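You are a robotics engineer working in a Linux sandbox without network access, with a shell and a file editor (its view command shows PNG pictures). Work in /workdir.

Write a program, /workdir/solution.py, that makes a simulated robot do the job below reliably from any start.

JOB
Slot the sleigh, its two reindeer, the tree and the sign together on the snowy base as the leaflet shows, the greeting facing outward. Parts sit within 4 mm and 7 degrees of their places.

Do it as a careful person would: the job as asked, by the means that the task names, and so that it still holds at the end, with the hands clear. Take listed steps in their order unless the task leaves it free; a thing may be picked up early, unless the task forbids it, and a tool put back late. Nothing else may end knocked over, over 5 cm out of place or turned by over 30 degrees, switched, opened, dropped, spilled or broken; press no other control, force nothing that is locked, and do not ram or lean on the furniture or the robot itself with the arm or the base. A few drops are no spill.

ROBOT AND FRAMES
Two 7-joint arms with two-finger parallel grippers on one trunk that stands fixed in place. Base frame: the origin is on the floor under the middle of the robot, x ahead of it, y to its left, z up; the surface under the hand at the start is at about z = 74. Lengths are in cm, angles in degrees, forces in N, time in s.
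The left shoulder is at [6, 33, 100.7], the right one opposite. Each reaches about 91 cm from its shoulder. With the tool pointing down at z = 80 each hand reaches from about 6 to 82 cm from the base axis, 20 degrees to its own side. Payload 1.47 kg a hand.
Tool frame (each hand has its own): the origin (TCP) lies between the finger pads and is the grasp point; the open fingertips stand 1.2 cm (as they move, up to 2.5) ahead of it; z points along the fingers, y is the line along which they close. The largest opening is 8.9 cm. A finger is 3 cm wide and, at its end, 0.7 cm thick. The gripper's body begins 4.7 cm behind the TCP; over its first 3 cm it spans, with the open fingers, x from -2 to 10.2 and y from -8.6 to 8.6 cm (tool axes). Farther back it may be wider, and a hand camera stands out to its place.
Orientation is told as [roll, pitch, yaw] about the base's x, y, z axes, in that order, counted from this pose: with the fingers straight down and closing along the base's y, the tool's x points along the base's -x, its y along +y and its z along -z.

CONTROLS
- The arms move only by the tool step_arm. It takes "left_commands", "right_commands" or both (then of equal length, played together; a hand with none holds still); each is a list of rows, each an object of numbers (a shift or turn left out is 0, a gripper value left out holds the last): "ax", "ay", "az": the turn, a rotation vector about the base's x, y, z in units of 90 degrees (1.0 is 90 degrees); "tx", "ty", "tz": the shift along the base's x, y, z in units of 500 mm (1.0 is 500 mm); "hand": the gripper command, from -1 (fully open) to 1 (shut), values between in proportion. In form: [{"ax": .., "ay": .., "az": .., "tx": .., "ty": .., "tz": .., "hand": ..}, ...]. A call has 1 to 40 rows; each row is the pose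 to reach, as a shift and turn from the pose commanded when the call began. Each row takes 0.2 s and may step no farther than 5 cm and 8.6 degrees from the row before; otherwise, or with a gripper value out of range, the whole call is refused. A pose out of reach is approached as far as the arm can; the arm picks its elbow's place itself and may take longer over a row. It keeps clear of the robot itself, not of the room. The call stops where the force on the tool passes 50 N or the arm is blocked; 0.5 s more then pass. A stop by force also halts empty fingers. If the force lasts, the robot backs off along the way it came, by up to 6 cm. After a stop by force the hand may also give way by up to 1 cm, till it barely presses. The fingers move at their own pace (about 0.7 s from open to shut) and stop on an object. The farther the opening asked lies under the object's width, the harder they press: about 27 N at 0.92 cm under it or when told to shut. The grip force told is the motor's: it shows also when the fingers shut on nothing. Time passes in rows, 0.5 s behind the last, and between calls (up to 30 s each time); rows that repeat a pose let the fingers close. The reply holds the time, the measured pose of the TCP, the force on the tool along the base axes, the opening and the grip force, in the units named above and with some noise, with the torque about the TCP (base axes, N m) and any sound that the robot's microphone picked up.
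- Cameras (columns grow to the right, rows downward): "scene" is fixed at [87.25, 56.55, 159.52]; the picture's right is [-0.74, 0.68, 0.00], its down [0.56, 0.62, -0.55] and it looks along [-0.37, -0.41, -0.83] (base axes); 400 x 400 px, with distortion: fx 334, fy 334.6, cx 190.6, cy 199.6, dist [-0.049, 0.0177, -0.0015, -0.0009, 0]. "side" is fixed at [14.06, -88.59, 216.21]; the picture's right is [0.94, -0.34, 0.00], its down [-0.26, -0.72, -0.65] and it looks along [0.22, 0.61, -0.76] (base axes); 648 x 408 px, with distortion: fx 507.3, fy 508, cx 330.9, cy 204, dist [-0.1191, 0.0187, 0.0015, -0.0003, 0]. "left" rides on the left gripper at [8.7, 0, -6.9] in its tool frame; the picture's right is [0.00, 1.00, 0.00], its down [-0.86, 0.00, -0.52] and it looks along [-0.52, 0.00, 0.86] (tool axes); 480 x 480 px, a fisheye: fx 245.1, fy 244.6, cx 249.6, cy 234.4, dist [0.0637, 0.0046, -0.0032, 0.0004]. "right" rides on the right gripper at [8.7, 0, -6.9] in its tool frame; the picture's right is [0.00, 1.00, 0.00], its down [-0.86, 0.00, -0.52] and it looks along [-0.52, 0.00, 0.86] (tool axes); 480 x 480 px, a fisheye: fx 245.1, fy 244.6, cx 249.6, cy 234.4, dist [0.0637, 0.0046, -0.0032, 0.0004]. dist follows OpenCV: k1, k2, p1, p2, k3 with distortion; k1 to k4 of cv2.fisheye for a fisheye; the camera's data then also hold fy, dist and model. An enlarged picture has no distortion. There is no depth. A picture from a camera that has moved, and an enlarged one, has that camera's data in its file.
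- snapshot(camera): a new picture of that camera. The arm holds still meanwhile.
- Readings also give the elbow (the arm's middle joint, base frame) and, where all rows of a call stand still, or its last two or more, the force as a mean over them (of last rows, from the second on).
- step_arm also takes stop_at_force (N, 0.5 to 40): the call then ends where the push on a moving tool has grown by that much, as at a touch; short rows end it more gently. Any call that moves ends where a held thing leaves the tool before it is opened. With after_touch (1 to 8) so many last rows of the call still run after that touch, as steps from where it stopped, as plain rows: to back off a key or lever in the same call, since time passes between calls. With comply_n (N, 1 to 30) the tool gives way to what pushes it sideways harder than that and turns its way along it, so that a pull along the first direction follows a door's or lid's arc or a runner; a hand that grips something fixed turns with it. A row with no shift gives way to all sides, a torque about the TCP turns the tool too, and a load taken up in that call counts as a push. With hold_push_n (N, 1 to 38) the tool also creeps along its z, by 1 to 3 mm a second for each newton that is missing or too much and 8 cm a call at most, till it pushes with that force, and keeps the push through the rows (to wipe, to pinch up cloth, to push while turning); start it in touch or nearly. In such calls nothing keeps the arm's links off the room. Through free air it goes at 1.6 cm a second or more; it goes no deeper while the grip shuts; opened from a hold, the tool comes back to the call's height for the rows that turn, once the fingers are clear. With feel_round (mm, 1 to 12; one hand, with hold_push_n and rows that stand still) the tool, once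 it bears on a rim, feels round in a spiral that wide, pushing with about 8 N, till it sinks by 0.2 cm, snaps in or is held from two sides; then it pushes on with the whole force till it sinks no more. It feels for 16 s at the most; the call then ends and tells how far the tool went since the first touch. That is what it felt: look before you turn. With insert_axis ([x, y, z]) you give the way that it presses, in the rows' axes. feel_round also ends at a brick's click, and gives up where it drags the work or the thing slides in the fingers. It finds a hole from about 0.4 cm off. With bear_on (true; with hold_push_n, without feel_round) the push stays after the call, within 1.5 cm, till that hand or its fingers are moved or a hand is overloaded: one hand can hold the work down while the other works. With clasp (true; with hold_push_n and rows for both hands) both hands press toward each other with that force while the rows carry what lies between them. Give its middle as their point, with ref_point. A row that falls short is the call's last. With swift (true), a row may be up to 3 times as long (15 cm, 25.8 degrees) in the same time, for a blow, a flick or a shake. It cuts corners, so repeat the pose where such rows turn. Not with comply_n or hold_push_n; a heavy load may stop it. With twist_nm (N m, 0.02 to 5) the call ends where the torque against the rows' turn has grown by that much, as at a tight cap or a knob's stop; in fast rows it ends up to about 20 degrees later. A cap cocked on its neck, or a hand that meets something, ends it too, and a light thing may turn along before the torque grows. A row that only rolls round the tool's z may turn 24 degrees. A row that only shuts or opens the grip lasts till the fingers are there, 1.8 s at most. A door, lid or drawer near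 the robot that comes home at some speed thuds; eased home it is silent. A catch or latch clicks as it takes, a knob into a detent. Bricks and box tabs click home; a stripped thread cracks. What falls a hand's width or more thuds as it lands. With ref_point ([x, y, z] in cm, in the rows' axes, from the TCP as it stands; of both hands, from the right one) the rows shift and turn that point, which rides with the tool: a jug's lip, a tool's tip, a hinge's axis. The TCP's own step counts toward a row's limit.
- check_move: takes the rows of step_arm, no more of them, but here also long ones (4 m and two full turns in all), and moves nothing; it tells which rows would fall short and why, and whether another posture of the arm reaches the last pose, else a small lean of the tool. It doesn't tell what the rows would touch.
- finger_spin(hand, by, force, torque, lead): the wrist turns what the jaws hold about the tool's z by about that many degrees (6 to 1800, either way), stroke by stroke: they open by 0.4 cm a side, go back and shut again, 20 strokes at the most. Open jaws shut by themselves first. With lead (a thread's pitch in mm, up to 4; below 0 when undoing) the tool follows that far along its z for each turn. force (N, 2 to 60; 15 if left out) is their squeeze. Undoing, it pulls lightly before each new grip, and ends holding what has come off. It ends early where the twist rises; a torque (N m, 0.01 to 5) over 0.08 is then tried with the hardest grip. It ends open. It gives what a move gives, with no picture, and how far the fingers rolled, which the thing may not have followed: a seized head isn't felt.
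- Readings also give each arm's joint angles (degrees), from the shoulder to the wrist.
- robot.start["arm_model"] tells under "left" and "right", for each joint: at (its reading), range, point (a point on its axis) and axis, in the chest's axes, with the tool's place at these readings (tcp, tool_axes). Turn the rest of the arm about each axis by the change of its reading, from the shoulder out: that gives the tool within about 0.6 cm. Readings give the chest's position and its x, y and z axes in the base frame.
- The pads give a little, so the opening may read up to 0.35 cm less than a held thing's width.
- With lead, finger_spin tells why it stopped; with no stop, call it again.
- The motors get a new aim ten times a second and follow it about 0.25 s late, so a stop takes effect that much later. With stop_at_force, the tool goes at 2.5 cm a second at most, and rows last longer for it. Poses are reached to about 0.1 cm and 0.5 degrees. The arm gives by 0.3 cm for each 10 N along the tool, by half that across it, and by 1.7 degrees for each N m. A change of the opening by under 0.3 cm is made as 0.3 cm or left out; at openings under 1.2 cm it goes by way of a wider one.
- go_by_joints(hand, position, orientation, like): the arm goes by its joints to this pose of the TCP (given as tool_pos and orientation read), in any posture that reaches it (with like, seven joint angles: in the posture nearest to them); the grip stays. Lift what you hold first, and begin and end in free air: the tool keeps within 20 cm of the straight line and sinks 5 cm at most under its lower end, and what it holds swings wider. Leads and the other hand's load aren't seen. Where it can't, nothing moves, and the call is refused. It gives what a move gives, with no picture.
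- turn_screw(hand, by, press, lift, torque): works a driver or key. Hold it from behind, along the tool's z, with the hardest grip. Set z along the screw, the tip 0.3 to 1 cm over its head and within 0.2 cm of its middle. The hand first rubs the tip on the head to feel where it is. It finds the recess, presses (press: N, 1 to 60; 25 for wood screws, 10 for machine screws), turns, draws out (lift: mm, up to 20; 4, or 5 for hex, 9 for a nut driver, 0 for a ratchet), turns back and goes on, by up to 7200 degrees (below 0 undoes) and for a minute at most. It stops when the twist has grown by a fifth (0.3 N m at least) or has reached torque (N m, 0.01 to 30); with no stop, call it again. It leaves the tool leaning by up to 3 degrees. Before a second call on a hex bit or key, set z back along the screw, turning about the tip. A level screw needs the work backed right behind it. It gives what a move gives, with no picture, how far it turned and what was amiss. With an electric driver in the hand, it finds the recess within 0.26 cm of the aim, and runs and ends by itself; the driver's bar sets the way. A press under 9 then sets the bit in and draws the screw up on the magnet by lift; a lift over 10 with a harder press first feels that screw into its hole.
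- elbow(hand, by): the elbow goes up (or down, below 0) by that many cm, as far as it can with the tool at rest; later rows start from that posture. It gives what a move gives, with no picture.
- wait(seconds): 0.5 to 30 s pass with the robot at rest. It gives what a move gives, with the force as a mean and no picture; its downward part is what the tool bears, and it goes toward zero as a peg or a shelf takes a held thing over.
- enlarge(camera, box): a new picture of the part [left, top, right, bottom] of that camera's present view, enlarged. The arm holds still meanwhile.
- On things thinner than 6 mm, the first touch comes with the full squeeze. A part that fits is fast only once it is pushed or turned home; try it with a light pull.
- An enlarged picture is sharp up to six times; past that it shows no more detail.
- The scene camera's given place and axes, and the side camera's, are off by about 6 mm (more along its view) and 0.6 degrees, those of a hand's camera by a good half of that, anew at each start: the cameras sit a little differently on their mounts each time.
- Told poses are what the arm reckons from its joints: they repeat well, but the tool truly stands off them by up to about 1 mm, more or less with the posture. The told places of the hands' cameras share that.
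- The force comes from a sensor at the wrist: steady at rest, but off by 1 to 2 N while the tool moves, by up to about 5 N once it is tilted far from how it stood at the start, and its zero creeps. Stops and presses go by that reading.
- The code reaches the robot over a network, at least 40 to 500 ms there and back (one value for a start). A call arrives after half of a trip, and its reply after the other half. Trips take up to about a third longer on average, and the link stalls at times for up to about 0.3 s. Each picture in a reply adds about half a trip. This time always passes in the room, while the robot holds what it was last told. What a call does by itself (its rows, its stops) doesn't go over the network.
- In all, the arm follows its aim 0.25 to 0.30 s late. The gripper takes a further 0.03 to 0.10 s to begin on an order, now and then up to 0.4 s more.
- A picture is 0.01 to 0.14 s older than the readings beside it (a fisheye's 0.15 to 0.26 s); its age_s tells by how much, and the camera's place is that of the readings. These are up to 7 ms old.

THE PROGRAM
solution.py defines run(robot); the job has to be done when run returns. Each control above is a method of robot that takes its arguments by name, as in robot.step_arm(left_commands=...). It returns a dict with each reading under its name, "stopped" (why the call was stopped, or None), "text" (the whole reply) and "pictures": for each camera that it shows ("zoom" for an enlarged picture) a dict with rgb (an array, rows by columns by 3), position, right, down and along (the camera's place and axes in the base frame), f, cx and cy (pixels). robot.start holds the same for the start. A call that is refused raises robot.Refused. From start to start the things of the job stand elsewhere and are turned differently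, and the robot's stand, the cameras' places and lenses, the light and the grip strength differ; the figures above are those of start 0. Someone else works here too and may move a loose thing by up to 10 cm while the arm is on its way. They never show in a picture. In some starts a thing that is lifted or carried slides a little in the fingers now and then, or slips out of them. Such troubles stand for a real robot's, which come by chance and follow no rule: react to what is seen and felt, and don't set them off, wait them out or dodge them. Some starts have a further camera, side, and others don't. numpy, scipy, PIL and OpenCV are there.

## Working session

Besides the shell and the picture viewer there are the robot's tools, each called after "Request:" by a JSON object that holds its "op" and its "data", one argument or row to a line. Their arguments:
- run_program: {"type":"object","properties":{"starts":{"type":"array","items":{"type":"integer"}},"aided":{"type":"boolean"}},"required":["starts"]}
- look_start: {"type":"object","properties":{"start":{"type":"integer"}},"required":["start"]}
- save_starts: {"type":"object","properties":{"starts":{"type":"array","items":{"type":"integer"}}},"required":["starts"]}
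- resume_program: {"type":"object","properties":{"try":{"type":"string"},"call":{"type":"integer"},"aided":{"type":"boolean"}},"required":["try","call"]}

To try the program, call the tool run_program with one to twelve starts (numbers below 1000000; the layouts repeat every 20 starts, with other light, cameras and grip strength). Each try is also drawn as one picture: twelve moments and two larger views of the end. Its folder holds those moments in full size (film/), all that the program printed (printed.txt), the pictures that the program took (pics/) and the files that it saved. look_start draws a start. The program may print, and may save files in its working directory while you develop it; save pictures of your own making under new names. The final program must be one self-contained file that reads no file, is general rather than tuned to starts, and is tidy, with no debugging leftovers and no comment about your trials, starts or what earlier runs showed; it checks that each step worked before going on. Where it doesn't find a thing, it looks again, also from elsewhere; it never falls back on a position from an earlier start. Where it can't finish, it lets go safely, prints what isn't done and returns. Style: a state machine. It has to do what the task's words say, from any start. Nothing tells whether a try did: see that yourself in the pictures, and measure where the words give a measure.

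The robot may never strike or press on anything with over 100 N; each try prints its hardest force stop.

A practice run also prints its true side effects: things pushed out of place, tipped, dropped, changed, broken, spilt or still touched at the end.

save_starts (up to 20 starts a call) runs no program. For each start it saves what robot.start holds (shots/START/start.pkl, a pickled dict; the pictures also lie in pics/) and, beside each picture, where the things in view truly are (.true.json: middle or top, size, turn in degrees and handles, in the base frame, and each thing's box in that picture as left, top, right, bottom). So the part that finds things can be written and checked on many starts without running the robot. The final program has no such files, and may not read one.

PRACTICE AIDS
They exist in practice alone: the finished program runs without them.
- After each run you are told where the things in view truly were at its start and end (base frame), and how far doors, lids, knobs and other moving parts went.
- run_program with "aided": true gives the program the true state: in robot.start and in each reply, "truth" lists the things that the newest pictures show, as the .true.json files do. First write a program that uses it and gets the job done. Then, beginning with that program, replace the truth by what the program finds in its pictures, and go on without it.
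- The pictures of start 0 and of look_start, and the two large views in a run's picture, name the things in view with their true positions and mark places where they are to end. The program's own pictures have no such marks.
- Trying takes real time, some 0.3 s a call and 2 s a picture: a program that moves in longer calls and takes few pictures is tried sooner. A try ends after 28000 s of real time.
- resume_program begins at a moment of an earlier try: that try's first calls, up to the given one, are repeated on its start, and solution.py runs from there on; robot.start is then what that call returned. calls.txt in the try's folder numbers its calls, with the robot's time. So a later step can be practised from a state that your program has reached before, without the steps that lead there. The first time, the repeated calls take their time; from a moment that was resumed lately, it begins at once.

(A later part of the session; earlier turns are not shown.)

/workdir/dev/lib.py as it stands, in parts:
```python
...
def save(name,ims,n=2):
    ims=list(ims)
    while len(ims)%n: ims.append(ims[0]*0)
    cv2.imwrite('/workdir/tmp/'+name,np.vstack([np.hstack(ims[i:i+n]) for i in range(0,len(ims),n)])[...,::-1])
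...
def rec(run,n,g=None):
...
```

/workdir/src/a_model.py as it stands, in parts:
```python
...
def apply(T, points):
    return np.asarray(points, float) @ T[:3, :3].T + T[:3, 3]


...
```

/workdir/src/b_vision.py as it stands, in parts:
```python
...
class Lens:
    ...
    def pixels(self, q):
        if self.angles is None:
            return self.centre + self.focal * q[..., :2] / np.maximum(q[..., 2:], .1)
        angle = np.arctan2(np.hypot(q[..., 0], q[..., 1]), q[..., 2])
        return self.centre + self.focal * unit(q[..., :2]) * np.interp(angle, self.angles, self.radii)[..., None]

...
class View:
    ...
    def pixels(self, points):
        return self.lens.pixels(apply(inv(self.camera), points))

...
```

```bash
cd /workdir; cat src/e_find.py; cat dev/lib.py dev/p2.py dev/ed.py dev/sum.py
```

```text
# ------------------------------------------------------------------ finding things

LOOKOUTS = ((52, 40, 106, -90), (42, 22, 108, -30), (60, 24, 102, -70), (36, 44, 102, -50))


def aimed_at(target, yaw, distance, tilt=(0, 0)):
    """The tool's pose from which its camera has the target in full view, ahead of the fingers."""
    T = tool_at((0, 0, 0), yaw, tilt)
    T[:3, 3] = target - apply(T @ CAMERA_MOUNT, distance * np.array([0, -.17, .985]))
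    return T


def hover_over(arm, target, roll, distance, lean=0, opening=None):
    """Takes the camera over the target, with the last joint at about this roll and the wrist leaned back."""
    away = target - arm.shoulder
    yaw = np.degrees(np.arctan2(away[1], away[0])) + arm.sign * (roll - 180)
    T = aimed_at(target, yaw, distance, lean * unit(np.cross(away, UP))[:2])
    arm.travel(at_height(T, max(T[2, 3], arm.clear_height(T) - 1)), opening)


def refit(rig, slab, views, focus):
    """Fits the base or a rack to the views, with its parts or else bare. Keeps the old pose where they disagree."""
    before, needed = slab.local, slice(0 if slab is rig.base else 1, 2)
    for targets, span in itertools.product((rig.group(slab), [slab]), (.6, 2)):
        place = slider(slab, (0, 1, 2, 5), apply(inv(slab.pose), focus))
        match = fit(views, targets, rig.scene, place, (1, 1, .08, 3), (span, span, 0, 1 + span))
        agrees = match.share() > .6 and match.support[needed].min() > .55 and match.support[0] > .3
        if match.count() > 60 and agrees and match.spread[needed].max() < .08:
            return True
        slab.local = before
    return False


def search(rig, slab, views, near_to=None):
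    """Searches wide views for the base or a rack. Returns whether it was found."""
    table, group = TableMap(views, TABLE_Z + slab.size[2]), rig.group(slab)
    before, best = slab.local, (.55, None)
    for candidate in slab_candidates(table, slab, 4, near_to):
        view = min(views, key=lambda view: np.linalg.norm(view.camera[:3, 3] - candidate[:3, 3]))
        slab.local = candidate
        match = fit([view], group if near_to is None else [slab], group, slider(slab, (0, 1, 5)), (1, 1, 3), (.8, .8, 3))
        score = (match.share() + match.support[:2].min()) / 2
        if match.count() > 150 and score > best[0]:
            best = (score, slab.local)
    slab.local = before if best[1] is None else best[1]
    return best[1] is not None


def find_again(rig, arm, slab):
    """Finds the base or a rack that is no longer where it was, from one place after another."""
    last = slab.pose
    for roll, near_to in ((None, last), (90, last), (-90, last), (20, None)):
        if roll is None:
            arm.travel(at_height(arm.pose, max(arm.clear_height(arm.pose), 97)))
        else:
            hover_over(arm, last[:3, 3], roll, 30)
        if search(rig, slab, [arm.snapshot()], near_to):
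            return
    raise Trouble('the ' + slab.name + ' is not to be seen')


def sight(rig, arm, slab, focus):
    """Looks at a point of the base or a rack from where the arm is. Returns the view if the slab is there."""
    view = arm.look(focus)
    return view if refit(rig, slab, [view], focus) else None


def calibrate(rig, arm):
    """Finds how the arm's camera truly sits on its mount, from the base seen in several postures."""
    base, views, sightings = rig.base, [], []
    marks = np.c_[np.vstack(SLOTS), np.zeros(4 * len(SLOTS))]
    arm.other.park()
    for roll, lean, distance in ((115, 0, 20), (60, 22, 26), (0, 0, 20), (-60, 22, 26), (-115, 0, 20)):
        focus = apply(base.pose, (-2.5, 0, 0))
        hover_over(arm, focus, roll, distance, lean)
        view = arm.look(focus)
        place = slider(base, range(6), (-2.5, 0, 0))
        match = fit([view], rig.group(base), rig.scene, place, (1, 1, .4, 1, 1, 3), (2, 2, 0, 0, 0, 3))
        pixels = view.pixels(apply(base.pose, marks))
        level = flat(*base.pose[:2, 3], TABLE_Z + BASE_SIZE[2], yaw_of(base.pose))
        place(np.zeros(6))
        if match.count() < 100 or match.support[:2].min() < .55:
            return False
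        base.local = level
        views.append(view)
        sightings.append((view.contains(pixels), pixels))

    def placer():
        move_base, mount = slider(base, (0, 1, 2, 5)), arm.mount_error

        def place(x):
            move_base(x[6:])
            arm.mount_error = mount @ twist(x[:6])
        return place

    def misfit(x):
        place(x)
        errors = [(view.pixels(apply(base.pose, marks)) - pixels)[inside].ravel()
                  for view, (inside, pixels) in zip(views, sightings)]
        return np.concatenate(errors + [4 * x / priors])

    before, place, priors = arm.mount_error, placer(), np.array([.4, .4, .4, .6, .6, .6, 2, 2, .04, 3])
    if np.abs(misfit(least_squares(misfit, np.zeros(10)).x)[:-10]).mean() > 3:
        arm.mount_error = before
        return False
    fit(views, rig.group(base), rig.scene, placer(), priors / 8, reach=6)
    return True


# ------------------------------------------------------------------ watching from the side


def watch(watcher, target, across):
    """Posts an arm where its camera sees the other hand work at the target, about along this closing line."""
    options = []
    for yaw, distance, spin in itertools.product(range(0, 360, 10), (43, 50), (0, -30, 30)):
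        heading = flat(0, 0, 0, yaw)[:3, 0]
        T = aimed_at(target, yaw, distance, 34 * np.cross(heading, UP)[:2])
        T = pose(target, spin * unit(target - (T @ CAMERA_MOUNT)[:3, 3])) @ pose(-target) @ T
        askew = min(angle_between(heading, across), angle_between(heading, -across))
        gap = gap_to_line(apply(T, [[0, 0, 0], [0, 0, -WRIST_BACK]]), watcher.other.shoulder, target)
        crossed = np.cross(target - watcher.other.shoulder, T[:3, 3] - target)[2] * watcher.sign < 0
        cost = (watcher.strain(T) + max(4 - watcher.slack(T), 0) + (askew / 50) ** 4 + max(21 - gap, 0) / 3 + 20 * crossed
                + distance / 40 + abs(spin) / 100 + np.linalg.norm(T[:3, 3] - watcher.pose[:3, 3]) / 100)
        options.append((cost, T))
    T = min(options, key=lambda option: option[0])[1]
    shift, turn = difference(T, watcher.pose)
    if np.linalg.norm(shift) > 3 or np.linalg.norm(turn) > 5:
        watcher.travel(T)


def side_view(rig, watcher, focus, size=150):
    """A picture whose camera is set right by what it shows of the base, or None if that does not agree."""
    view = watcher.look(focus, size)
    told = view.told

    def place(x):
        view.told = told @ twist(x)

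    match = fit([view], rig.group(rig.base), rig.scene, place, (.1, .1, .1, .4, .4, .3), (0, 0, 0, .8, .8, 0))
    return view if match.count() > 60 and match.share() > .55 else None


def fit_slip(rig, arm, view):
    """Finds how the held part has slid between the pads. Returns by how far, or None if it is not seen."""
    part, before = arm.held, arm.held.local
    for spans in ((.8, 1.2, 8), (2.2, 2.8, 20)):
        match = fit([view], [part], rig.scene, slider(part, (0, 2, 4), part.middle, arm.pose), (1, 1, 8), spans)
        if match.count() > 30 and match.share() > .65 and match.support.min() > .5:
            if (abs(match.x) < 2 * match.spread + [.08, .08, .8]).all():
                part.local = before
            return abs(apply(part.local, part.rim) - apply(before, part.rim)).max()
        part.local = before
    return None


def fit_load(rig, arm, views):
    """Finds just how a part that was picked up anyhow sits in the hand. Returns whether it is seen."""
    part, before = arm.held, arm.held.local
    for spans in ((.5, 0, .5, 0, 5, 5), (1.8, 0, 1, 0, 15, 9)):
        fit(views, [part], rig.scene, slider(part, range(6), part.middle, arm.pose), (.8, .3, .5, 4, 9, 7), spans)
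        match = fit(views, [part], rig.scene, slider(part, range(6), part.middle, arm.pose), (.3, .2, .3, 3, 5, 3))
        if match.count() > 60 and match.share() > .65:
            return True
        part.local = before
    return False


def sits_right(rig, part, views, if_hidden=False):
    """Whether the views show the part in its place on the base."""
    for spans in (None, (.6, 0, .8, 0, 0, 0)):
        match = fit(views, [part], rig.scene, slider(part, range(6), part.middle), (.15, .15, .3, 3, 3, 2), spans)
        shift, angle = part.misfit(rig.base)
        part.local = part.goal
        if match.count() < 40:
            return if_hidden
        if match.share() > .6:
            return np.linalg.norm(shift) < .33 and angle < 5.5
    return False


def knocked_off(rig, views):
    """The parts on the base that the views plainly show to be out of their places."""
    match = fit(views, rig.group(rig.base), rig.scene, slider(rig.base, (0, 1)), (.01, .01))
    mounted = [part for part in rig.group(rig.base)[1:] if part.local is part.goal]
    return [part for part in mounted
            if match.count(part) > 80 and match.share(part) < .3 and not sits_right(rig, part, views, True)]


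def faces_wrong_way(rig, view, sign):
    """Whether the view shows the dark line of letters on what is taken for the sign's back, or none on its front."""
    side = np.sign(apply(inv(sign.pose), view.camera[:3, 3])[1])
    points = np.array([[(x, side * PLY / 2, z) for x in np.linspace(-3.5, 3.5, 57)] for z in (1.15, 1.7, 1.9, 2.5)])
    pixels, bodies = view.pixels(apply(sign.pose, points)), rig.scene + view.hands
    clear = (view.cast(pixels.reshape(-1, 2), bodies)[2] == bodies.index(sign)).reshape(4, -1).all(0)
    if clear.sum() < 8:
        return False
    light = view.sample(pixels)[:, clear, 0].mean(1)
    return (light[1:3].mean() < .92 * light[[0, 3]].mean()) != (side < 0)


# ------------------------------------------------------------------ looking for lost parts


def settle(rig, part):
    """Lays a part that is seen lying onto what bears it, and makes that its parent."""
    points, normal = apply(part.pose, part.surface), part.pose[:3, :3] @ part.normal
    if abs(normal[2]) > .9:
        under = points[(points - part.centre) @ normal * normal[2] < 0]
        rows = np.c_[under[:, :2] - under[:, :2].mean(0), np.ones(len(under))]
        plane = linprog([0, 0, 1], -rows, -rig.ground(under, -.15), bounds=(None, None)).x
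        if plane is not None and abs(rows @ plane - under[:, 2]).max() < .45:
            turn = np.degrees(np.cross(normal * np.sign(normal[2]), unit(np.r_[-plane[:2], 1])))
            part.local = pose(np.r_[under[:, :2].mean(0), plane[2]], turn) @ pose(-under.mean(0)) @ part.pose
    bearers = [slab for slab in rig.slabs if slab.heights(part.centre[None])[0] > TABLE_Z]
    part.attach(bearers[0] if bearers else None)


def locate(rig, part, views):
    """Searches the views for a lost part, however it stands or lies. Returns whether it was found."""
    silhouettes, found = [Silhouette(view, part, rig.scene) for view in views], []
    starts = [(T, None) for _, T in likely_poses(part, silhouettes, 6)]
    starts += [(T, (2, 0, 1, 0, 10, 0)) for T in (part.rack.pose @ part.home, rig.base.pose @ part.goal)]
    stencil = Stencil(part)
    for T, spans in starts:
        part.local = T
        match = fit(views, [part], rig.scene, slider(part, range(6), part.middle), (.4, .3, .4, 6, 6, 6), spans, 5)
        filled = stencil.score(silhouettes, part.pose[None, :3, :3], apply(part.pose, stencil.middle)[None])[0]
        if match.count() > 80 and match.share() > .7 and filled > 0:
            found.append((match.share() + filled / 4, part.pose))
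    part.local = max(found, key=lambda option: option[0])[1] if found else None
    if part.local is None:
        return False
    if part.name == 'seat' and part.local[2, 2] < 0:
        part.local = part.local @ pose(turn=(180, 0, 0))
    if part.name not in ('wall', 'body') and part.local[:3, 0] @ part.last_pose[:3, 0] < 0:
        part.local = part.local @ flat(0, 0, 0, 180)
    settle(rig, part)
    return True


def look_round(rig, spot):
    """Views of this spot from four sides; the base and the racks in them are found anew."""
    spot = np.r_[max(spot[0], rig.edge + 4), spot[1], TABLE_Z + 2]
    slacks = {arm: arm.slack(tool_at(spot + 17 * UP, 0)) for arm in rig.arms.values()}
    arm, views = max(slacks, key=lambda arm: slacks[arm] if slacks[arm] < 45 else 45 - slacks[arm]), []
    arm.other.park()
    for roll in (110, 35, -35, -110):
        hover_over(arm, spot, roll, 26, opening=FULL_OPENING)
        views.append(arm.look(spot, 330))
    for slab in rig.slabs:
        if len(near(apply(slab.pose, slab.rim), spot, 9)) and not refit(rig, slab, views, spot):
            search(rig, slab, views, slab.pose)
    return views
import sys,glob,pickle,json,time,os
import numpy as np
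np.set_printoptions(precision=3,suppress=True,linewidth=200)
for _f in sorted(glob.glob('/workdir/src/[a-z]_*.py')): exec(compile(open(_f).read(),_f,'exec'))
def load(pat): return [pickle.load(open(f,'rb')) for f in sorted(glob.glob(pat))]
def toolT(r,h):
    T=np.eye(4); T[:3,:3]=Rotation.from_euler('xyz',r[h+'_orientation'],degrees=True).as_matrix(); T=T@DOWN; T[:3,3]=r[h+'_tool_pos']; return T
class FakeArm:
    def __init__(s,six=np.zeros(6)): s.mount_error=twist(np.array(six,float))
CAL0={'left':FakeArm([-0.231,-0.424,-0.075,0.19,-0.791,-0.135]),'right':FakeArm([-0.254,0.194,0.498,-0.026,-0.208,0.221])}
def handbody(r,h):
    b=Body(h+' hand',hand_solids(r[h+'_width']),2); b.local=toolT(r,h); return b
def mkview(p,arms=CAL0,r=None):
    r=r or p['read']; h=min(('left','right'),key=lambda h:np.linalg.norm((toolT(r,h)@CAMERA_MOUNT)[:3,3]-p['position']))
    v=View(p,arms[h],toolT(r,h),[handbody(r,k) for k in('left','right')]); v.rgb=p['rgb']; v.side=h; return v
def overlay(v,targets,scene,k=2,gamma=.8):
    im=cv2.resize(((v.rgb/255.)**gamma*255).astype(np.uint8),None,fx=k,fy=k,interpolation=cv2.INTER_CUBIC)
    e=Edges(v,targets,scene)
    if len(e):
        o,f=e.measure(3)
        for p,a,b in zip(e.pixels,o,f):
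            cv2.circle(im,tuple(np.rint(((p+.5)*k-.5)*16).astype(int)),12,(0,255,0) if b and abs(a)<.7 else (255,255,0) if b and abs(a)<1.5 else (255,0,0),-1,cv2.LINE_AA,4)
    return im
def save(name,ims,n=2):
    ims=list(ims)
    while len(ims)%n: ims.append(ims[0]*0)
    cv2.imwrite('/workdir/tmp/'+name,np.vstack([np.hstack(ims[i:i+n]) for i in range(0,len(ims),n)])[...,::-1])
def world():
    base=make_base(); racks={s:make_rack(s) for s in('left','right')}
    parts=[Part(k,racks[r],a,b,c) for k,r,a,b,c in LEAFLET]; return base,racks,parts

class Rb:
    class Refused(Exception): pass
    start=pickle.load(open('/workdir/shots/0/start.pkl','rb'))
def rundir(run): return glob.glob(f'/workdir/runs/{run}')[0] if '_' in str(run) else glob.glob(f'/workdir/runs/{int(run):03d}_*')[0]
def rec(run,n,g=None):
    r=pickle.load(open(f'{rundir(run)}/v{n:03d}.pkl','rb')); fresh=g is None; g=g or Rig(Rb())
    for s,(T,w,M) in r['arms'].items():
        a=g.arms[s]; a.width=w; a.body=Body('hand',hand_solids(round(float(np.clip(w,0,8.88)),1)),2); a.body.local=T
        if fresh: a.mount_error=M
    if fresh:
        names={'base':g.base,'left rack':g.racks['left'],'right rack':g.racks['right'],None:None,**g.arms}
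        for b,(par,L) in zip((g.base,*g.racks.values(),*g.parts),r['bodies']):
            b.parent,b.local=names[par],L
            if par in g.arms: g.arms[par].held=b
        for b,G in zip(g.parts,r.get('goals',[])): b.goal=G
        for b in g.parts: b.shelved=b.parent is b.rack and abs(b.local-b.home)[:3,:3].max()<1e-6
        g.edge=r.get('edge',25)
    p=dict(r['pic']); p['rgb']=cv2.imdecode(p['png'],1); v=g.arms[r['side']].view(p); v.rgb=p['rgb']; v.rec=r
    return g,v

def layout(n):
    """a Job whose slabs stand as in shots/n"""
    class R(Rb): start=pickle.load(open(f'/workdir/shots/{n}/start.pkl','rb'))
    j=Job(R()); g=j.rig; th=json.load(open(f'/workdir/shots/{n}/pics/000_scene.true.json'))['things']
    get=lambda k:[t for t in th if k in t['name']][0]
    b=get('snowy'); g.base.local=flat(*b['centre'][:2],75.6,b['yaw'])
    for side,key,ix in (('left','backrest',5),('right','sleigh seat',4)):
        t=get(key); p=g.parts[ix]; T=flat(0,0,0,t['yaw']); c=apply(T@p.home,p.middle)
        g.racks[side].local=flat(t['centre'][0]-c[0],t['centre'][1]-c[1],75.3,t['yaw'])
    g.edge=21; return j,g
from l1 import *
for run,n in (('012_start10',92),('012_start20',38),('012_start32',32),('012_start32',58),('012_start34',77),('012_start10',77)):
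    g,vs=views_of(run,range(n,n+4)); p=g.parts[vs[0].rec['part']]; t=time.time(); p.lose()
    ok=locate(g,p,vs); t1=time.time(); print(run,p.name,ok,p.centre,'slope %.1f'%np.degrees(np.arccos(abs(p.pose[2,:3]@p.normal))),p.parent and p.parent.name,'%.1fs'%(t1-t))
    pl=plan_direct(g,p); t2=time.time()
    if pl is None: pl=plan_relay(g,p)
    print('   %.1f %.1f'%(t2-t1,time.time()-t2),pl and (pl.arm.side,round(pl.width,2),pl.grasp[:3,3],pl.grasp[:3,2],pl.grasp[:3,1],pl.goal is not None,tilt_of(p.pose@pl.grasp).round()))
    if pl and pl.goal is None:
        w,q,T=plan_meeting(g,pl.arm,p,pl.grasp,pl.width); A,B=T@pl.grasp,T@q.grasp
        print('   meet %.2f'%w,q.grasp[:3,3],tilt_of(q.grasp).round(),apply(T,p.middle),'tilts',tilt_of(A).round(),tilt_of(B).round(),'rolls',pl.arm.roll_at(A).round(),q.arm.roll_at(B).round(),'slack',pl.arm.slack(A).round(),q.arm.slack(B).round())
def sub(p,a,b,n=1):
    p='/workdir/'+({'a':'src/a_model.py','b':'src/b_vision.py','c':'src/c_arm.py','d':'src/d_plan.py','e':'src/e_find.py','f':'src/f_job.py'}.get(p,p))
    s=open(p).read(); assert s.count(a)>=1,(p,a); assert n==0 or s.count(a)==n,(p,a,s.count(a)); open(p,'w').write(s.replace(a,b))
import sys,re,glob
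AB=dict(APPROACH='a',GRIP='g',CARRY='c',AIM='m',INSERT='i',GAUGE='u',FEEL='F',RELEASE='r',CHECK='k',CHOOSE='')
verbose='-v' in sys.argv
for pat in [a for a in sys.argv[1:] if a!='-v']:
  for d in sorted(glob.glob(f'/workdir/runs/{pat}*')):
    out=[]; cur=None; L=open(d+'/log.txt').read().split('\n')
    for l in L:
        m=re.match(r"\s*([\d.]+) ([A-Z_]+) (None|\('([a-z ]+)', (\d+)\))",l)
        if m and m.group(2)!='TRUE':
            st=m.group(2)
            if st=='CHOOSE': continue
            key=m.group(5)
            if key!=cur or not out: out.append('\n  '*verbose+' | %s:'%((m.group(4) or '')[:5]+(key or ''))); cur=key
            out[-1]+=AB.get(st,' '+st.lower()+' ')
        elif 'TROUBLE' in l or 'CRASH' in l or 'REFUSED' in l: out[-1]+='<%s>'%l[7:60]
        elif 'fit fit_slip' in l:
            x=[float(v) for v in re.search(r'x \[([^\]]*)\]',l).group(1).split()]; sh=float(re.search(r'share ([\d.]+)',l).group(1))
            if verbose or max(abs(x[0]),abs(x[1]),abs(x[2])/8)>.25 or sh<.66: out[-1]+='(%.2f %.2f %.1f s%.2f)'%(*x,sh)
        elif 'fit sits_right' in l:
            x=[float(v) for v in re.search(r'x \[([^\]]*)\]',l).group(1).split()]; sh=float(re.search(r'share ([\d.]+)',l).group(1))
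            if verbose or max(map(abs,x[:3]))>.2 or max(map(abs,x[3:]))>3 or sh<.7: out[-1]+='[%s %s s%.2f]'%(re.search(r'\] ([a-z ]+) x',l).group(1)[:5],' '.join('%.2f'%v for v in x[:3])+' '+' '.join('%.1f'%v for v in x[3:]),sh)
        elif 'fit side_view' in l:
            sh=float(re.search(r'share ([\d.]+)',l).group(1))
            if sh<.6: out[-1]+='{side %.2f}'%sh
        elif ' plan ' in l: out[-1]+='{%s}'%' '.join(l.split()[2:6]+l.split()[-2:])
        elif ' found ' in l: out[-1]+='{%s}'%re.sub(r'up \[.*\] ','',' '.join(l.split()[2:]))
    s=''.join(out)
    if not verbose: s=re.sub(r' \| [a-z ]+\d+:agcmiurk(?= \|)','.',s)
    print(d.split('/')[-1],s,'\n')
```

```bash
cd /workdir; ls; ls tries 2>/dev/null | tail -20; python dev/sum.py 018 | cut -c1-200 | head -70
```

```text
build.sh
dev
old
pics
runs
shots
solution.py
src
start0
tmp
018_start1  | : stretch  survey  calibrate  calibrate  | wall0:agc<TROUBLE the wall slipped out> seek {[47.98 8.68 75.74] slope 16 on None}{right w 6.74 relay tilt 16}agc meet  hand_over cmiurk | wall

018_start23  | : stretch  survey  calibrate  calibrate . | wall1: draw_base  | wall0:urk | wall1:agc<TROUBLE the wall slipped out> seek {[64.3 33.24 77.99] slope 30 on left rack}{left w 1.97 relay til

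018_start5  | : stretch  survey  calibrate  calibrate  | wall0:agcmiuFiurk | wall1:agcmiuFiurk.. | seat4:agc<TROUBLE the seat slipped out> seek {[ 47.64 -26.93 74.15] slope 0 on None} postpone  | back

018_start6  | : stretch  survey  calibrate  calibrate  | wall0: draw_rack agcmiurk | wall1: draw_rack  draw_base  | wall0: lift c(0.28 -0.69 12.3 s0.78)miuFiurk... | seat4:agc<TROUBLE the seat slipped
```

```bash
cd /workdir; python dev/sum.py 018 | fold -w 220 | head -70; cat dev/l1.py
```

```text
018_start1  | : stretch  survey  calibrate  calibrate  | wall0:agc<TROUBLE the wall slipped out> seek {[47.98 8.68 75.74] slope 16 on None}{right w 6.74 relay tilt 16}agc meet  hand_over cmiurk | wall1:agc<TROUBLE the wa
ll slipped out> seek {[ 58.98 -14. 76.74] slope 18 on base}{right w 7.14 relay tilt 18}ag<TROUBLE the fingers did not close on the wall> recover  seek {[ 60.14 -14.17 75.7 ] slope 0 on base}{right w 5.11 relay tilt 0}agc
 meet  hand_over cmiurk. | beare3:agc<TROUBLE the bearer slipped out> seek {[ 52.03 -12.25 78.9 ] slope 89 on base}{left w 0.30 relay tilt 9}agc meet  hand_over cmiurk. | backr5:agc<TROUBLE the backrest slipped out> seek
 {[46.99 24.9 78.06] slope 89 on left rack}{right w 0.30 direct tilt 0}agcmiurk | dashb6:agc<TROUBLE the dashboard slipped out> seek {[48.22 13.3 76.29] slope 0 on left rack}{right w 6.60 relay tilt 0}agc meet  hand_over
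 cmiurk | leg7:agc<TROUBLE the leg slipped out> seek {[ 58.72 -19.69 74.15] slope 0 on None}{right w 5.70 relay tilt 0} draw_base  | dashb6:urk | leg7: seek {[ 58.72 -19.7 74.15] slope 0 on None}{right w 3.00 relay tilt 
0}agc meet  hand_over cmiurk | leg8:agc<TROUBLE the leg slipped out> seek {[ 64.09 -10.55 75.69] slope 0 on base}{right w 5.70 relay tilt 0} draw_base  | leg7:urk | leg8: seek {[62.73 -9.11 75.67] slope 0 on base}{left w
 5.70 relay tilt 0}ag<TROUBLE the fingers did not close on the leg> recover  seek {[62.47 -8.48 75.66] slope 0 on base}{left w 5.70 relay tilt 0}ag<TROUBLE stopped in row 3 (left hand): the held thing > recover <TROUBLE 
the leg slipped out> seek <REFUSED step_arm row 1 steps farther than a row can; ><TROUBLE row 1 steps farther than a row can; nothing m> recover  seek {[62.11 -7.99 75.67] slope 0 on base}{left w 5.70 relay tilt 0}ag<TRO
UBLE the fingers did not close on the leg> recover  seek {[62.24 -8.04 75.69] slope 0 on base}{left w 5.70 relay tilt 0}agc meet  hand_over c<TROUBLE the left arm did not get there> recover c(0.24 0.05 -2.6 s0.98)miurk..
. | body12:agc<TROUBLE the body slipped out> seek {[ 79.05 -28.1 74.15] slope 0 on None}{right w 7.08 relay tilt 20}ag<TROUBLE stopped in row 11 (right hand): the force on > recover  seek {[ 79.04 -28.1 74.15] slope 0 on
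 None}{right w 7.08 relay tilt 19}ag<TROUBLE stopped in row 12 (right hand): the force on > recover  seek {[ 79.05 -28.1 74.15] slope 0 on None}{right w 7.08 relay tilt 19}ag<TROUBLE the fingers did not close on the body
> recover  seek {[ 79.42 -28.05 74.15] slope 0 on None}{right w 7.08 relay tilt 20}ag<TROUBLE the fingers did not close on the body> recover  seek {[ 79.79 -28.36 74.15] slope 0 on None}{right w 7.08 relay tilt 20}ag<TRO
UBLE the fingers did not close on the body> recover  seek {[ 80.18 -28.59 74.15] slope 0 on None}{right w 7.08 relay tilt 19}ag<TROUBLE the fingers did not close on the body> give_up  | antle13:a<TROUBLE stopped in row 3
 (right hand): the held thing> recover agcmiurk... | sign18:agcm(0.06 -0.07 0.0 s0.51)(0.06 -0.07 0.0 s0.51)iu(-0.00 -0.07 0.1 s0.61)(-0.00 -0.07 0.1 s0.61)rk | : inspect  restore  finish  

018_start23  | : stretch  survey  calibrate  calibrate . | wall1: draw_base  | wall0:urk | wall1:agc<TROUBLE the wall slipped out> seek {[64.3 33.24 77.99] slope 30 on left rack}{left w 1.97 relay tilt 31}ag<REFUSED step
_arm row 1 steps farther than a row can; ><TROUBLE row 1 steps farther than a row can; nothing m> recover  seek {[64.34 33.22 78. ] slope 30 on left rack}{left w 1.97 relay tilt 31}ag<REFUSED step_arm row 1 steps farther
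 than a row can; ><TROUBLE row 1 steps farther than a row can; nothing m> recover  seek {[64.33 33.21 78. ] slope 30 on left rack}{left w 1.97 relay tilt 31}ag<REFUSED step_arm row 1 steps farther than a row can; ><TROUB
LE row 1 steps farther than a row can; nothing m> recover  seek {[64.33 33.22 78.01] slope 30 on left rack}{left w 1.97 relay tilt 31}ag<REFUSED step_arm row 1 steps farther than a row can; ><TROUBLE row 1 steps farther 
than a row can; nothing m> recover  seek {[64.32 33.23 77.93] slope 29 on left rack}{left w 1.97 relay tilt 30}ag<REFUSED step_arm row 1 steps farther than a row can; ><TROUBLE row 1 steps farther than a row can; nothing
 m> recover  seek {[64.34 33.21 78.02] slope 30 on left rack}{left w 2.08 relay tilt 26}ag<TROUBLE the fingers did not close on the wall> give_up  | leg7:agc<TROUBLE the leg slipped out> seek {[ 60.97 -20.82 74.15] slope
 0 on None}{right w 2.12 relay tilt 40}ag<TROUBLE the fingers did not close on the leg> recover  seek {[ 61.9 -21.15 74.15] slope 0 on None}{right w 5.70 relay tilt 0}agc meet <TROUBLE the leg slipped out> seek  

018_start5  | : stretch  survey  calibrate  calibrate  | wall0:agcmiuFiurk | wall1:agcmiuFiurk.. | seat4:agc<TROUBLE the seat slipped out> seek {[ 47.64 -26.93 74.15] slope 0 on None} postpone  | backr5:agc<TROUBLE the b
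ackrest slipped out> seek {[57.71 10.06 75.67] slope 0 on base}{right w 6.60 relay tilt 0}agc meet  hand_over cmiurk.... | leg10:agc<TROUBLE the leg slipped out> seek {[ 64.67 -45.2 78.06] slope 89 on right rack}{right w
 0.30 direct tilt 0}agcmiurk. | body12:agcmiuFiurk | antle13:agc<TROUBLE the antlers slipped out> seek {[ 62.16 -22.93 76.15] slope 89 on None}{right w 0.30 direct tilt 0}agcmiurk.... | sign18:agcm(0.02 0.04 0.1 s0.62)(0
.02 0.04 0.1 s0.62)iu(0.00 0.00 0.0 s0.00)(0.00 0.00 0.0 s0.00)rk | seat4: seek {[ 47.68 -26.93 74.15] slope 0 on None} postpone  seek {[ 47.67 -26.93 74.15] slope 0 on None} postpone  give_up  | : inspect  restore  fini
sh  

018_start6  | : stretch  survey  calibrate  calibrate  | wall0: draw_rack agcmiurk | wall1: draw_rack  draw_base  | wall0: lift c(0.28 -0.69 12.3 s0.78)miuFiurk... | seat4:agc<TROUBLE the seat slipped out> seek {[ 58.36 
-24.34 76.22] slope 0 on right rack}{right w 5.60 direct tilt 0}agcmiuFiu(-0.12 -0.15 4.6 s0.74)iu(0.07 -0.04 0.3 s0.62)(0.07 -0.04 0.3 s0.62)rk.. | leg7:agc(-0.05 0.09 -0.5 s0.64)(-0.05 0.09 -0.5 s0.64)miurk | leg8:agc(
-0.15 0.11 -0.3 s0.54)(-0.15 0.12 -0.3 s0.53)miurk | leg9:agc<TROUBLE the leg slipped out> seek {[52.43 -2.77 74.15] slope 0 on None}{right w 3.00 relay tilt 0}agc meet  hand_over cmiurk | leg10:agc(-0.07 0.15 -1.0 s0.56
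)(-0.07 0.15 -1.0 s0.56)miurk | body11:agc<TROUBLE the body slipped out> seek  give_up  | body12: draw_rack agc<TROUBLE the body slipped out> seek {[39.26 1.29 78.08] slope 89 on base}{left w 0.30 direct tilt 48}agcmiurk
 | antle14:agc(-0.10 -0.00 -0.9 s0.48)(-0.09 -0.02 -0.7 s0.49)miurk. | tall 16:agc(-0.00 0.54 0.0 s0.99)miuFiurk.. | : inspect  restore  restore  restore  finish  

from lib import *
def views_of(run,ns):
    g,v=rec(run,ns[0]); vs=[v]+[rec(run,n,g)[1] for n in ns[1:]]; return g,vs
def truth_near(v,p):
    c=[t for t in v.rec['truth'] or [] if p.name.rstrip('s') in t['name']]
    m=apply(p.pose,p.middle); return min(c,key=lambda t:np.linalg.norm(t['centre']-m)) if c else None
def cropv(g,v,p,h=60,k=2):
    c=v.pixels(apply(p.pose,p.middle)); im=overlay(v,[p],g.scene,k); x,y=(np.clip(c,h,480-h)*k).astype(int); return im[y-h*k:y+h*k,x-h*k:x+h*k]
if __name__=='__main__':
  ims=[]
  for run,n in (('012_start10',92),('012_start20',38),('012_start32',32),('012_start32',58),('012_start34',77),('012_start10',77)):
    g,vs=views_of(run,range(n,n+4)); p=g.parts[vs[0].rec['part']]; t=time.time()
    sil=[Silhouette(v,p,g.scene) for v in vs]; t1=time.time(); L=likely_poses(p,sil,6); print(run,p.name,len(crossings(sil)),'%.1f %.1f'%(t1-t,time.time()-t1))
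    res=[]
    for sc,T in L:
        p.attach(None,T); m=fit(vs,[p],g.scene,slider(p,range(6),p.middle),(.3,.3,.3,6,6,6),reach=5)
        print('   %.2f'%sc,m.x,'share %.2f'%m.share(),m.count(),apply(p.pose,p.middle),'tilt %.0f'%np.degrees(np.arccos(abs(p.pose[2,:3]@p.normal))),'up',p.pose[:3,2].round(2),'low %.2f'%apply(p.pose,p.rim)[:,2].min()); res.append((m.share()+sc/4,p.pose))
    p.attach(None,max(res,key=lambda r:r[0])[1]); t=truth_near(vs[-1],p); print('   true',t and (t['centre'],t['tilt'],t['foot_top_z']))
    ims+=[cropv(g,v,p,50) for v in vs]
  save('s.png',ims,8)
```

```bash
cd /workdir; grep -n "GRIP ('leg', 8)\|GRIP ('body', 12)\|GRIP ('wall', 1)\|GRIP ('leg', 7)" runs/018_start1/log.txt | head -20; for n in $(grep -n "GRIP ('leg', 8)\|GRIP ('body', 12)" runs/018_start1/log.txt | cut -d: -f1 | sed -n '2p;3p;5p;7p;9p;10p'); do sed -n "$((n-4)),$((n+6))p" runs/018_start1/log.txt | cut -c1-230 | grep -v " fit "; echo; done
```

```text
173: 249.7 GRIP ('wall', 1) #87
209: 310.1 GRIP ('wall', 1) #105
244: 361.1 GRIP ('wall', 1) #122
679: 992.6 GRIP ('leg', 7) #347
756:1129.4 GRIP ('leg', 7) #390
820:1223.2 GRIP ('leg', 8) #425
900:1381.6 GRIP ('leg', 8) #470
933:1449.7 GRIP ('leg', 8) #489
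971:1514.1 GRIP ('leg', 8) #509
1004:1580.9 GRIP ('leg', 8) #528
1200:1828.5 GRIP ('body', 12) #626
1231:1880.5 GRIP ('body', 12) #643
1260:1928.4 GRIP ('body', 12) #659
1289:1976.3 GRIP ('body', 12) #675
1319:2030.6 GRIP ('body', 12) #692
1350:2084.2 GRIP ('body', 12) #709
1380:2138.2 GRIP ('body', 12) #726
1372.9    right 27  [ 41.97 -38.23  98.8 ] tilt 0 j [-125   38  128  133  -30   75   45] r18 w 8.88 F [-0.3 -0.2 -0.6]  
1376.3    right 12  [ 33.99 -49.97 101.03] tilt 0 j [-154   44  136  136  -29   81   87] r58 w 8.88 F [-0.5 -0.1 -0.6]  
1381.6    left 20  [61.81 -4.57 89.87] tilt 0 j [ 13  52  40  60 -31  77  72] r58 w 6.69 F [-0.2  0.   0. ]  
1381.6    TRUE leg [ 0.  -0.1 -0. ] [62.7, -9.1, 75.8] 25.0 180 [75.6, 75.9] model 75.5 75.8
1381.6 GRIP ('leg', 8) #470
1384.0    left 7  [63.69 -8.7  85.95] tilt 1 j [ 22  64  36  44 -33  78  71] r60 w 6.69 F [-0.4  0.1  0.1]  
1390.3    left 25 {'stop_at_force': 5} [63.69 -8.64 77.63] tilt 0 j [ 21  71  38  44 -37  73  72] r60 w 6.69 F [-0.1  0.   0. ]  
1391.7    left 1  [63.85 -8.65 78.49] tilt 0 j [ 21  71  38  44 -37  74  72] r60 w 0.95 F [-0.7  0.2  5.6]  ['stops so far: 1, the hardest at 50 N', 'stopped in row 1 (left hand): the force on the tool passed its limit a']
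1391.7 TROUBLE the fingers did not close on the leg
1391.7 RECOVER ('leg', 8) #473
1393.6    left 1  [63.86 -8.61 78.51] tilt 0 j [ 21  70  38  44 -37  73  72] r60 w 1.88 F [-0.2 -0.4  1.3]  ['stops so far: 1, the hardest at 50 N']

1441.0    right 27  [ 42.   -38.22  98.74] tilt 0 j [-69 -36  50 133  29  74  -7] r18 w 8.88 F [-0.4 -0.6 -0.8]  ['stops so far: 1, the hardest at 50 N']
1444.5    right 12  [ 33.99 -49.97 101.02] tilt 0 j [-89 -44  43 136  30  81  30] r58 w 8.88 F [-0.5 -0.4 -0.6]  ['stops so far: 1, the hardest at 50 N']
1449.7    left 20  [61.62 -3.91 89.85] tilt 0 j [ 18  48  27  62 -20  75  66] r56 w 6.75 F [-0.1  0.4 -0.5]  ['stops so far: 1, the hardest at 50 N']
1449.7    TRUE leg [ 0.1 -0.1 -0. ] [62.4, -8.5, 75.8] 24.0 180 [75.6, 75.9] model 75.5 75.8
1449.7 GRIP ('leg', 8) #489
1451.9    left 6  [63.47 -8.04 86.12] tilt 0 j [ 26  62  24  42 -22  79  66] r59 w 6.75 F [-0.3  0.4 -0.2]  ['stops so far: 1, the hardest at 50 N']
1458.1    left 25 {'stop_at_force': 5} [63.44 -8.08 77.63] tilt 0 j [ 26  66  23  49 -22  69  67] r58 w 6.75 F [-0.1  0.4 -0.1]  ['stops so far: 1, the hardest at 50 N']
1460.2    left 1  [63.44 -8.11 77.88] tilt 0 j [ 26  66  23  49 -22  69  67] r59 w 5.71 F [ 0.8 -0.4  2.2]  ['stops so far: 1, the hardest at 50 N']
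1461.6    left 4  [63.37 -8.11 78.55] tilt 0 j [ 26  66  23  48 -22  70  67] r59 w 3.39 F [-0.3  0.3 -0.9]  ['stops so far: 1, the hardest at 50 N', 'stopped in row 3 (left hand): the held thing left the tool; the comman']
1461.6 TROUBLE stopped in row 3 (left hand): the held thing left the tool; the commanded pose is now the measured one
1461.6 RECOVER ('leg', 8) #493

1572.2    right 26  [ 42.5  -36.96  98.59] tilt 0 j [-70 -37  52 132  30  74 -12] r14 w 8.88 F [-0.3 -0.4 -0.7]  ['stops so far: 1, the hardest at 50 N']
1575.8    right 13  [ 34.03 -50.02 100.98] tilt 0 j [-91 -45  44 135  30  82  29] r58 w 8.88 F [-0.2 -0.2 -0.7]  ['stops so far: 1, the hardest at 50 N']
1580.9    left 20  [61.6  -3.6  89.89] tilt 0 j [ 18  47  26  64 -20  74  64] r54 w 6.69 F [-0.4  0.2 -0.5]  ['stops so far: 1, the hardest at 50 N']
1580.9    TRUE leg [ 0.  -0.1 -0.1] [62.2, -8.0, 75.8] 22.0 180 [75.6, 75.9] model 75.5 75.8
1580.9 GRIP ('leg', 8) #528
1583.2    left 6  [63.24 -7.69 86.01] tilt 0 j [ 26  60  24  46 -21  77  64] r56 w 6.69 F [-0.3 -0.1 -0.1]  ['stops so far: 1, the hardest at 50 N']
1589.3    left 25 {'stop_at_force': 5} [63.25 -7.67 77.6 ] tilt 0 j [ 24  65  25  52 -25  68  66] r56 w 6.69 F [-0.1  0.2 -0.1]  ['stops so far: 1, the hardest at 50 N']
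1591.3    left 1  [63.25 -7.73 77.86] tilt 0 j [ 24  65  25  52 -25  68  66] r56 w 5.68 F [ 0.3 -0.3  2.3]  ['stops so far: 1, the hardest at 50 N']
1593.2    left 4  [63.28 -7.72 79.13] tilt 0 j [ 24  64  25  52 -24  69  66] r56 w 5.68 F [-0.1 -0.1 -0.4]  ['stops so far: 1, the hardest at 50 N']
1593.2 CARRY ('leg', 8) #532
1593.2    TRUE leg [ 0.1  1.2 -0.1] [62.2, -8.0, 75.8] 22.0 180 [75.6, 75.9] model 76.8 77.1

1867.9    plan right w 7.08 relay at [-1.32 -2.04  1.36] z [-0.09  0.94 -0.33] y [-0.97  0.    0.26] tilt 20
1867.9 APPROACH ('body', 12) #642
1880.5    right 20  [ 79.82 -24.3   90.35] tilt 20 j [-12  48  29  69 -25  48   6] r-6 w 8.09 F [-0.3 -0.4 -1.2]  ['stops so far: 1, the hardest at 50 N']
1880.5    TRUE body [26.5 -6.8  4.9] [62.5, -6.8, 81.0] 24.0 90 [78.4, 83.7] model 74.0 74.3
1880.5 GRIP ('body', 12) #643
1883.3    right 8  [ 80.74 -28.71  83.63] tilt 19 j [-15  55  28  69 -27  42   3] r-10 w 8.04 F [-0.4 -1.4 -0.6]  ['stops so far: 1, the hardest at 50 N']
1886.5    right 23 {'stop_at_force': 5} [ 80.79 -28.7   81.13] tilt 19 j [-15  57  27  69 -27  40   3] r-10 w 8.09 F [-0.1 -0.3 -1.1]  ['stops so far: 1, the hardest at 50 N', 'stopped in row 11 (right hand): FORCE; the commanded 
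1886.5 TROUBLE stopped in row 11 (right hand): the force on the tool changed by as much as was asked; the commanded pose now lies on the row's line, as far along as the tool got
1886.5 RECOVER ('body', 12) #645
1888.1    left go_by_joints  [ 33.97  50.   100.96] tilt 0 j [-29 -29  -2 137  -1  72  60] r58 w 6.69 F [ 0.   0.2 -0.4]  ['stops so far: 1, the hardest at 50 N']
1889.5    right 1  [ 80.8  -28.75  81.14] tilt 20 j [-15  57  27  69 -27  40   3] r-10 w 8.85 F [-0.3 -0.9 -0.8]  ['stops so far: 1, the hardest at 50 N']

1965.0    plan right w 7.08 relay at [-1.32 -2.04  1.36] z [-0.09  0.94 -0.33] y [-0.97  0.    0.26] tilt 19
1965.0 APPROACH ('body', 12) #674
1976.3    right 19  [ 79.83 -24.25  90.42] tilt 19 j [-11  48  27  68 -23  49   5] r-6 w 8.09 F [-0.3 -0.4 -0.7]  ['stops so far: 1, the hardest at 50 N']
1976.3    TRUE body [26.5 -6.8  5. ] [62.5, -6.8, 81.0] 24.0 90 [78.4, 83.7] model 74.0 74.3
1976.3 GRIP ('body', 12) #675
1979.1    right 8  [ 80.78 -28.7   83.8 ] tilt 19 j [-14  54  27  69 -25  42   2] r-10 w 8.09 F [-0.4 -0.5 -0.6]  ['stops so far: 1, the hardest at 50 N']
1984.7    right 23 {'stop_at_force': 5} [ 80.76 -28.72  76.22] tilt 19 j [-13  61  24  69 -27  35   3] r-10 w 8.09 F [-0.4 -0.3 -0.8]  ['stops so far: 1, the hardest at 50 N']
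1987.3    right 1  [ 81.05 -28.74  77.11] tilt 20 j [-13  60  24  69 -27  35   3] r-10 w 0.0 F [-1.  -0.3  0.1]  ['stops so far: 1, the hardest at 50 N', 'stopped in row 1 (right hand): the held thing left the tool; the comma']
1987.3 TROUBLE the fingers did not close on the body
1987.3 RECOVER ('body', 12) #678
1988.7    left go_by_joints  [ 33.96  49.99 101.  ] tilt 0 j [-28 -30  -2 137  -1  72  60] r58 w 6.69 F [-0.2  0.3 -0.5]  ['stops so far: 1, the hardest at 50 N']

2018.9    plan right w 7.08 relay at [-1.32 -2.04  1.36] z [-0.09  0.94 -0.33] y [-0.97  0.    0.26] tilt 20
2018.9 APPROACH ('body', 12) #691
2030.6    right 19  [ 80.25 -24.24  90.36] tilt 19 j [-10  49  27  66 -24  49   6] r-5 w 8.09 F [-0.2 -0.4 -0.8]  ['stops so far: 1, the hardest at 50 N']
2030.6    TRUE body [26.6 -6.9  5.7] [62.5, -6.8, 81.0] 24.0 90 [78.4, 83.7] model 74.0 74.3
2030.6 GRIP ('body', 12) #692
2033.3    right 8  [ 81.2  -28.59  83.75] tilt 19 j [-14  55  27  67 -26  43   4] r-9 w 8.09 F [-0.1 -0.4 -0.8]  ['stops so far: 1, the hardest at 50 N']
2039.0    right 23 {'stop_at_force': 5} [ 81.15 -28.63  76.22] tilt 19 j [-12  62  24  67 -27  36   4] r-9 w 8.09 F [-0.5 -0.4 -0.8]  ['stops so far: 1, the hardest at 50 N']
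2041.5    right 1  [ 81.41 -28.66  77.07] tilt 20 j [-13  62  24  67 -27  36   4] r-10 w 0.0 F [-0.4 -0.7  7.2]  ['stops so far: 1, the hardest at 50 N']
2041.5 TROUBLE the fingers did not close on the body
2041.5 RECOVER ('body', 12) #695
2042.8    left go_by_joints  [ 33.95  49.99 101.01] tilt 0 j [-28 -30  -2 137  -1  72  60] r58 w 6.69 F [-0.3  0.3  0. ]  ['stops so far: 1, the hardest at 50 N']
```

```bash
cd /workdir; export PYTHONDONTWRITEBYTECODE=1; grep -n "found\| plan " runs/018_start1/log.txt | cut -c1-200 | sed -n 9,32p; grep -n -A12 "HAND_OVER ('leg', [78])" runs/018_start1/log.txt | grep " fit " | cut -c1-160 | head; grep -n -A6 "AIM ('leg', 9)" runs/018_start1/log.txt | cut -c1-160
```

```text
528: 758.0    found [46.99 24.9  78.06] slope 89 up [-0.01 -0.01  1.  ] on left rack
530: 758.0    plan right w 0.30 direct at [-0.    0.    5.62] z [ 0. -0. -1.] y [-0.  1. -0.] tilt 0
606: 884.0    found [48.22 13.3  76.29] slope 0 up [-0.95 -0.3  -0.  ] on left rack
608: 884.0    plan right w 6.60 relay at [0.   1.75 1.5 ] z [ 0. -1.  0.] y [ 1. -0. -0.] tilt 0
707:1045.3    found [ 58.72 -19.69  74.15] slope 0 up [-0.97 -0.23 -0.  ] on None
709:1045.3    plan right w 5.70 relay at [1.47 1.95 2.85] z [ 0. -1.  0.] y [0. 0. 1.] tilt 0
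750:1116.4    found [ 58.72 -19.7   74.15] slope 0 up [-0.97 -0.23 -0.  ] on None
752:1116.4    plan right w 3.00 relay at [0.  2.3 2. ] z [ 0. -1.  0.] y [ 1. -0. -0.] tilt 0
846:1270.2    found [ 64.09 -10.55  75.69] slope 0 up [ 0.39 -0.92  0.  ] on base
849:1270.2    plan right w 5.70 relay at [-1.53 -1.95  2.85] z [ 0.  1. -0.] y [0. 0. 1.] tilt 0
892:1356.7    found [62.73 -9.11 75.67] slope 0 up [ 0.42 -0.91  0.  ] on base
894:1356.7    plan left w 5.70 relay at [-1.03 -1.95  2.85] z [ 0.  1. -0.] y [0. 0. 1.] tilt 0
925:1425.5    found [62.47 -8.48 75.66] slope 0 up [ 0.4  -0.92  0.  ] on base
927:1425.5    plan left w 5.70 relay at [-1.03 -1.95  2.85] z [ 0.  1. -0.] y [0. 0. 1.] tilt 0
963:1491.2    found [62.11 -7.99 75.67] slope 0 up [ 0.37 -0.93 -0.  ] on base
965:1491.2    plan left w 5.70 relay at [-1.03 -1.95  2.85] z [ 0.  1. -0.] y [0. 0. 1.] tilt 0
996:1557.5    found [62.24 -8.04 75.69] slope 0 up [ 0.37 -0.93  0.  ] on base
998:1557.5    plan left w 5.70 relay at [-1.03 -1.95  2.85] z [ 0.  1. -0.] y [0. 0. 1.] tilt 0
1225:1867.9    found [ 79.05 -28.1   74.15] slope 0 up [-0.89 -0.46 -0.  ] on None
1227:1867.9    plan right w 7.08 relay at [-1.32 -2.04  1.36] z [-0.09  0.94 -0.33] y [-0.97  0.    0.26] tilt 20
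1254:1917.2    found [ 79.04 -28.1   74.15] slope 0 up [-0.89 -0.46  0.  ] on None
1256:1917.2    plan right w 7.08 relay at [-1.32 -2.04  1.36] z [-0.09  0.94 -0.33] y [-0.97  0.    0.26] tilt 19
1283:1965.0    found [ 79.05 -28.1   74.15] slope 0 up [-0.89 -0.46  0.  ] on None
1285:1965.0    plan right w 7.08 relay at [-1.32 -2.04  1.36] z [-0.09  0.94 -0.33] y [-0.97  0.    0.26] tilt 19
773-1164.6    fit fit_load [124, 125] leg x [ 0.26  0.03 -0.14  0.26 -0.81 -0.9 ] sp [0.03 0.02 0.01 0.56 0.32 0.59] share 0.85 275 sup [0.88 0.88 0.9  0.96 0.9
774-1164.6    fit fit_load [124, 125] leg x [-0.05  0.01  0.04 -0.   -0.58 -0.27] sp [0.05 0.02 0.03 0.63 0.7  0.6 ] share 0.86 297 sup [0.88 0.89 0.92 0.97 0.9
776-1168.8    fit fit_load [124, 125, 126] leg x [ 0.03 -0.01 -0.03  0.63  0.16  0.52] sp [0.04 0.02 0.02 0.43 0.48 0.61] share 0.86 320 sup [0.88 0.86 0.96 0.9
777-1168.8    fit fit_load [124, 125, 126] leg x [-0.01 -0.    0.   -0.03 -0.12  0.16] sp [0.04 0.02 0.03 0.46 0.62 0.65] share 0.85 327 sup [0.88 0.85 0.95 0.9
1019-1605.7    fit fit_load [161, 162] leg x [-0.04  0.02 -0.01 -0.12 -1.96  0.03] sp [0.02 0.02 0.02 0.38 0.57 0.64] share 0.81 312 sup [0.92 0.79 0.69 0.58 0.
1020-1605.7    fit fit_load [161, 162] leg x [-0.    0.    0.    0.01  0.02  0.06] sp [0.02 0.02 0.02 0.36 0.57 0.63] share 0.82 314 sup [0.91 0.82 0.7  0.59 0.
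1022-1609.9    fit fit_load [161, 162, 163] leg x [-0.03 -0.01  0.02 -0.93 -1.27 -1.06] sp [0.02 0.02 0.01 0.3  0.49 0.58] share 0.78 382 sup [0.9  0.86 0.61 0.
1023-1609.9    fit fit_load [161, 162, 163] leg x [-0.   -0.   -0.    0.01  0.01 -0.  ] sp [0.02 0.02 0.01 0.29 0.49 0.58] share 0.78 384 sup [0.9  0.86 0.61 0.
1088:1709.3 AIM ('leg', 9) #575
1089-1714.1    right 9  [58.9  -1.74 81.87] tilt 0 j [ 11  40  25  90 -19  55 108] r96 w 0.28 F [-0.2 -0.6 -0.9] err [-0.5 -0.4 18.8] [ 0.2  0.2 -0.1] ['stops s
1090-1714.1    fit refit [174] base x [-0.02 -0.    0.03 -0.02] sp [0.   0.   0.01 0.03] share 0.96 850 sup [0.95 0.97 0.96 0.97]
1091-1714.1    fit side_view [175] base x [-0.01 -0.03  0.    0.06  0.05 -0.17] sp [0.05 0.04 0.03 0.05 0.05 0.06] share 0.93 929 sup [0.94 0.9  0.89 0.9  0.95 
1092-1714.1    fit fit_slip [175] leg x [-0.04  0.1  -0.31] sp [0.03 0.02 0.88] share 1.00 96 sup [1. 1. 1.]
1093-1714.1    fit aim [174] leg x [-0.02  0.05 -0.  ] sp [0.01 0.26 0.3 ] share 1.00 38 sup [1. 1. 1.]
1094-1714.1    TRUE leg [ 6.2 -1.3 -1.7] [60.2, -7.9, 77.6] -66.0 90 [74.8, 80.5] model 76.5 82.2
```

```bash
cd /workdir/dev; export PYTHONDONTWRITEBYTECODE=1; cat > q1.py <<'E'
from l1 import *
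ims=[]
for n in (124,125,126,174,161,162):
    g,v=rec('018_start1',n); p=[a.held for a in g.arms.values() if a.held is not None][0]
    c=v.pixels(apply(p.pose,[0,0,.8])); x,y=np.clip(c,60,420).astype(int)
    ims.append(cv2.resize(((v.rgb[y-60:y+60,x-60:x+60]/255.)**.6*255).astype(np.uint8),None,fx=3.5,fy=3.5,interpolation=cv2.INTER_CUBIC))
save('s.png',ims,3)
E
python q1.py
```

```text
(no output)
```

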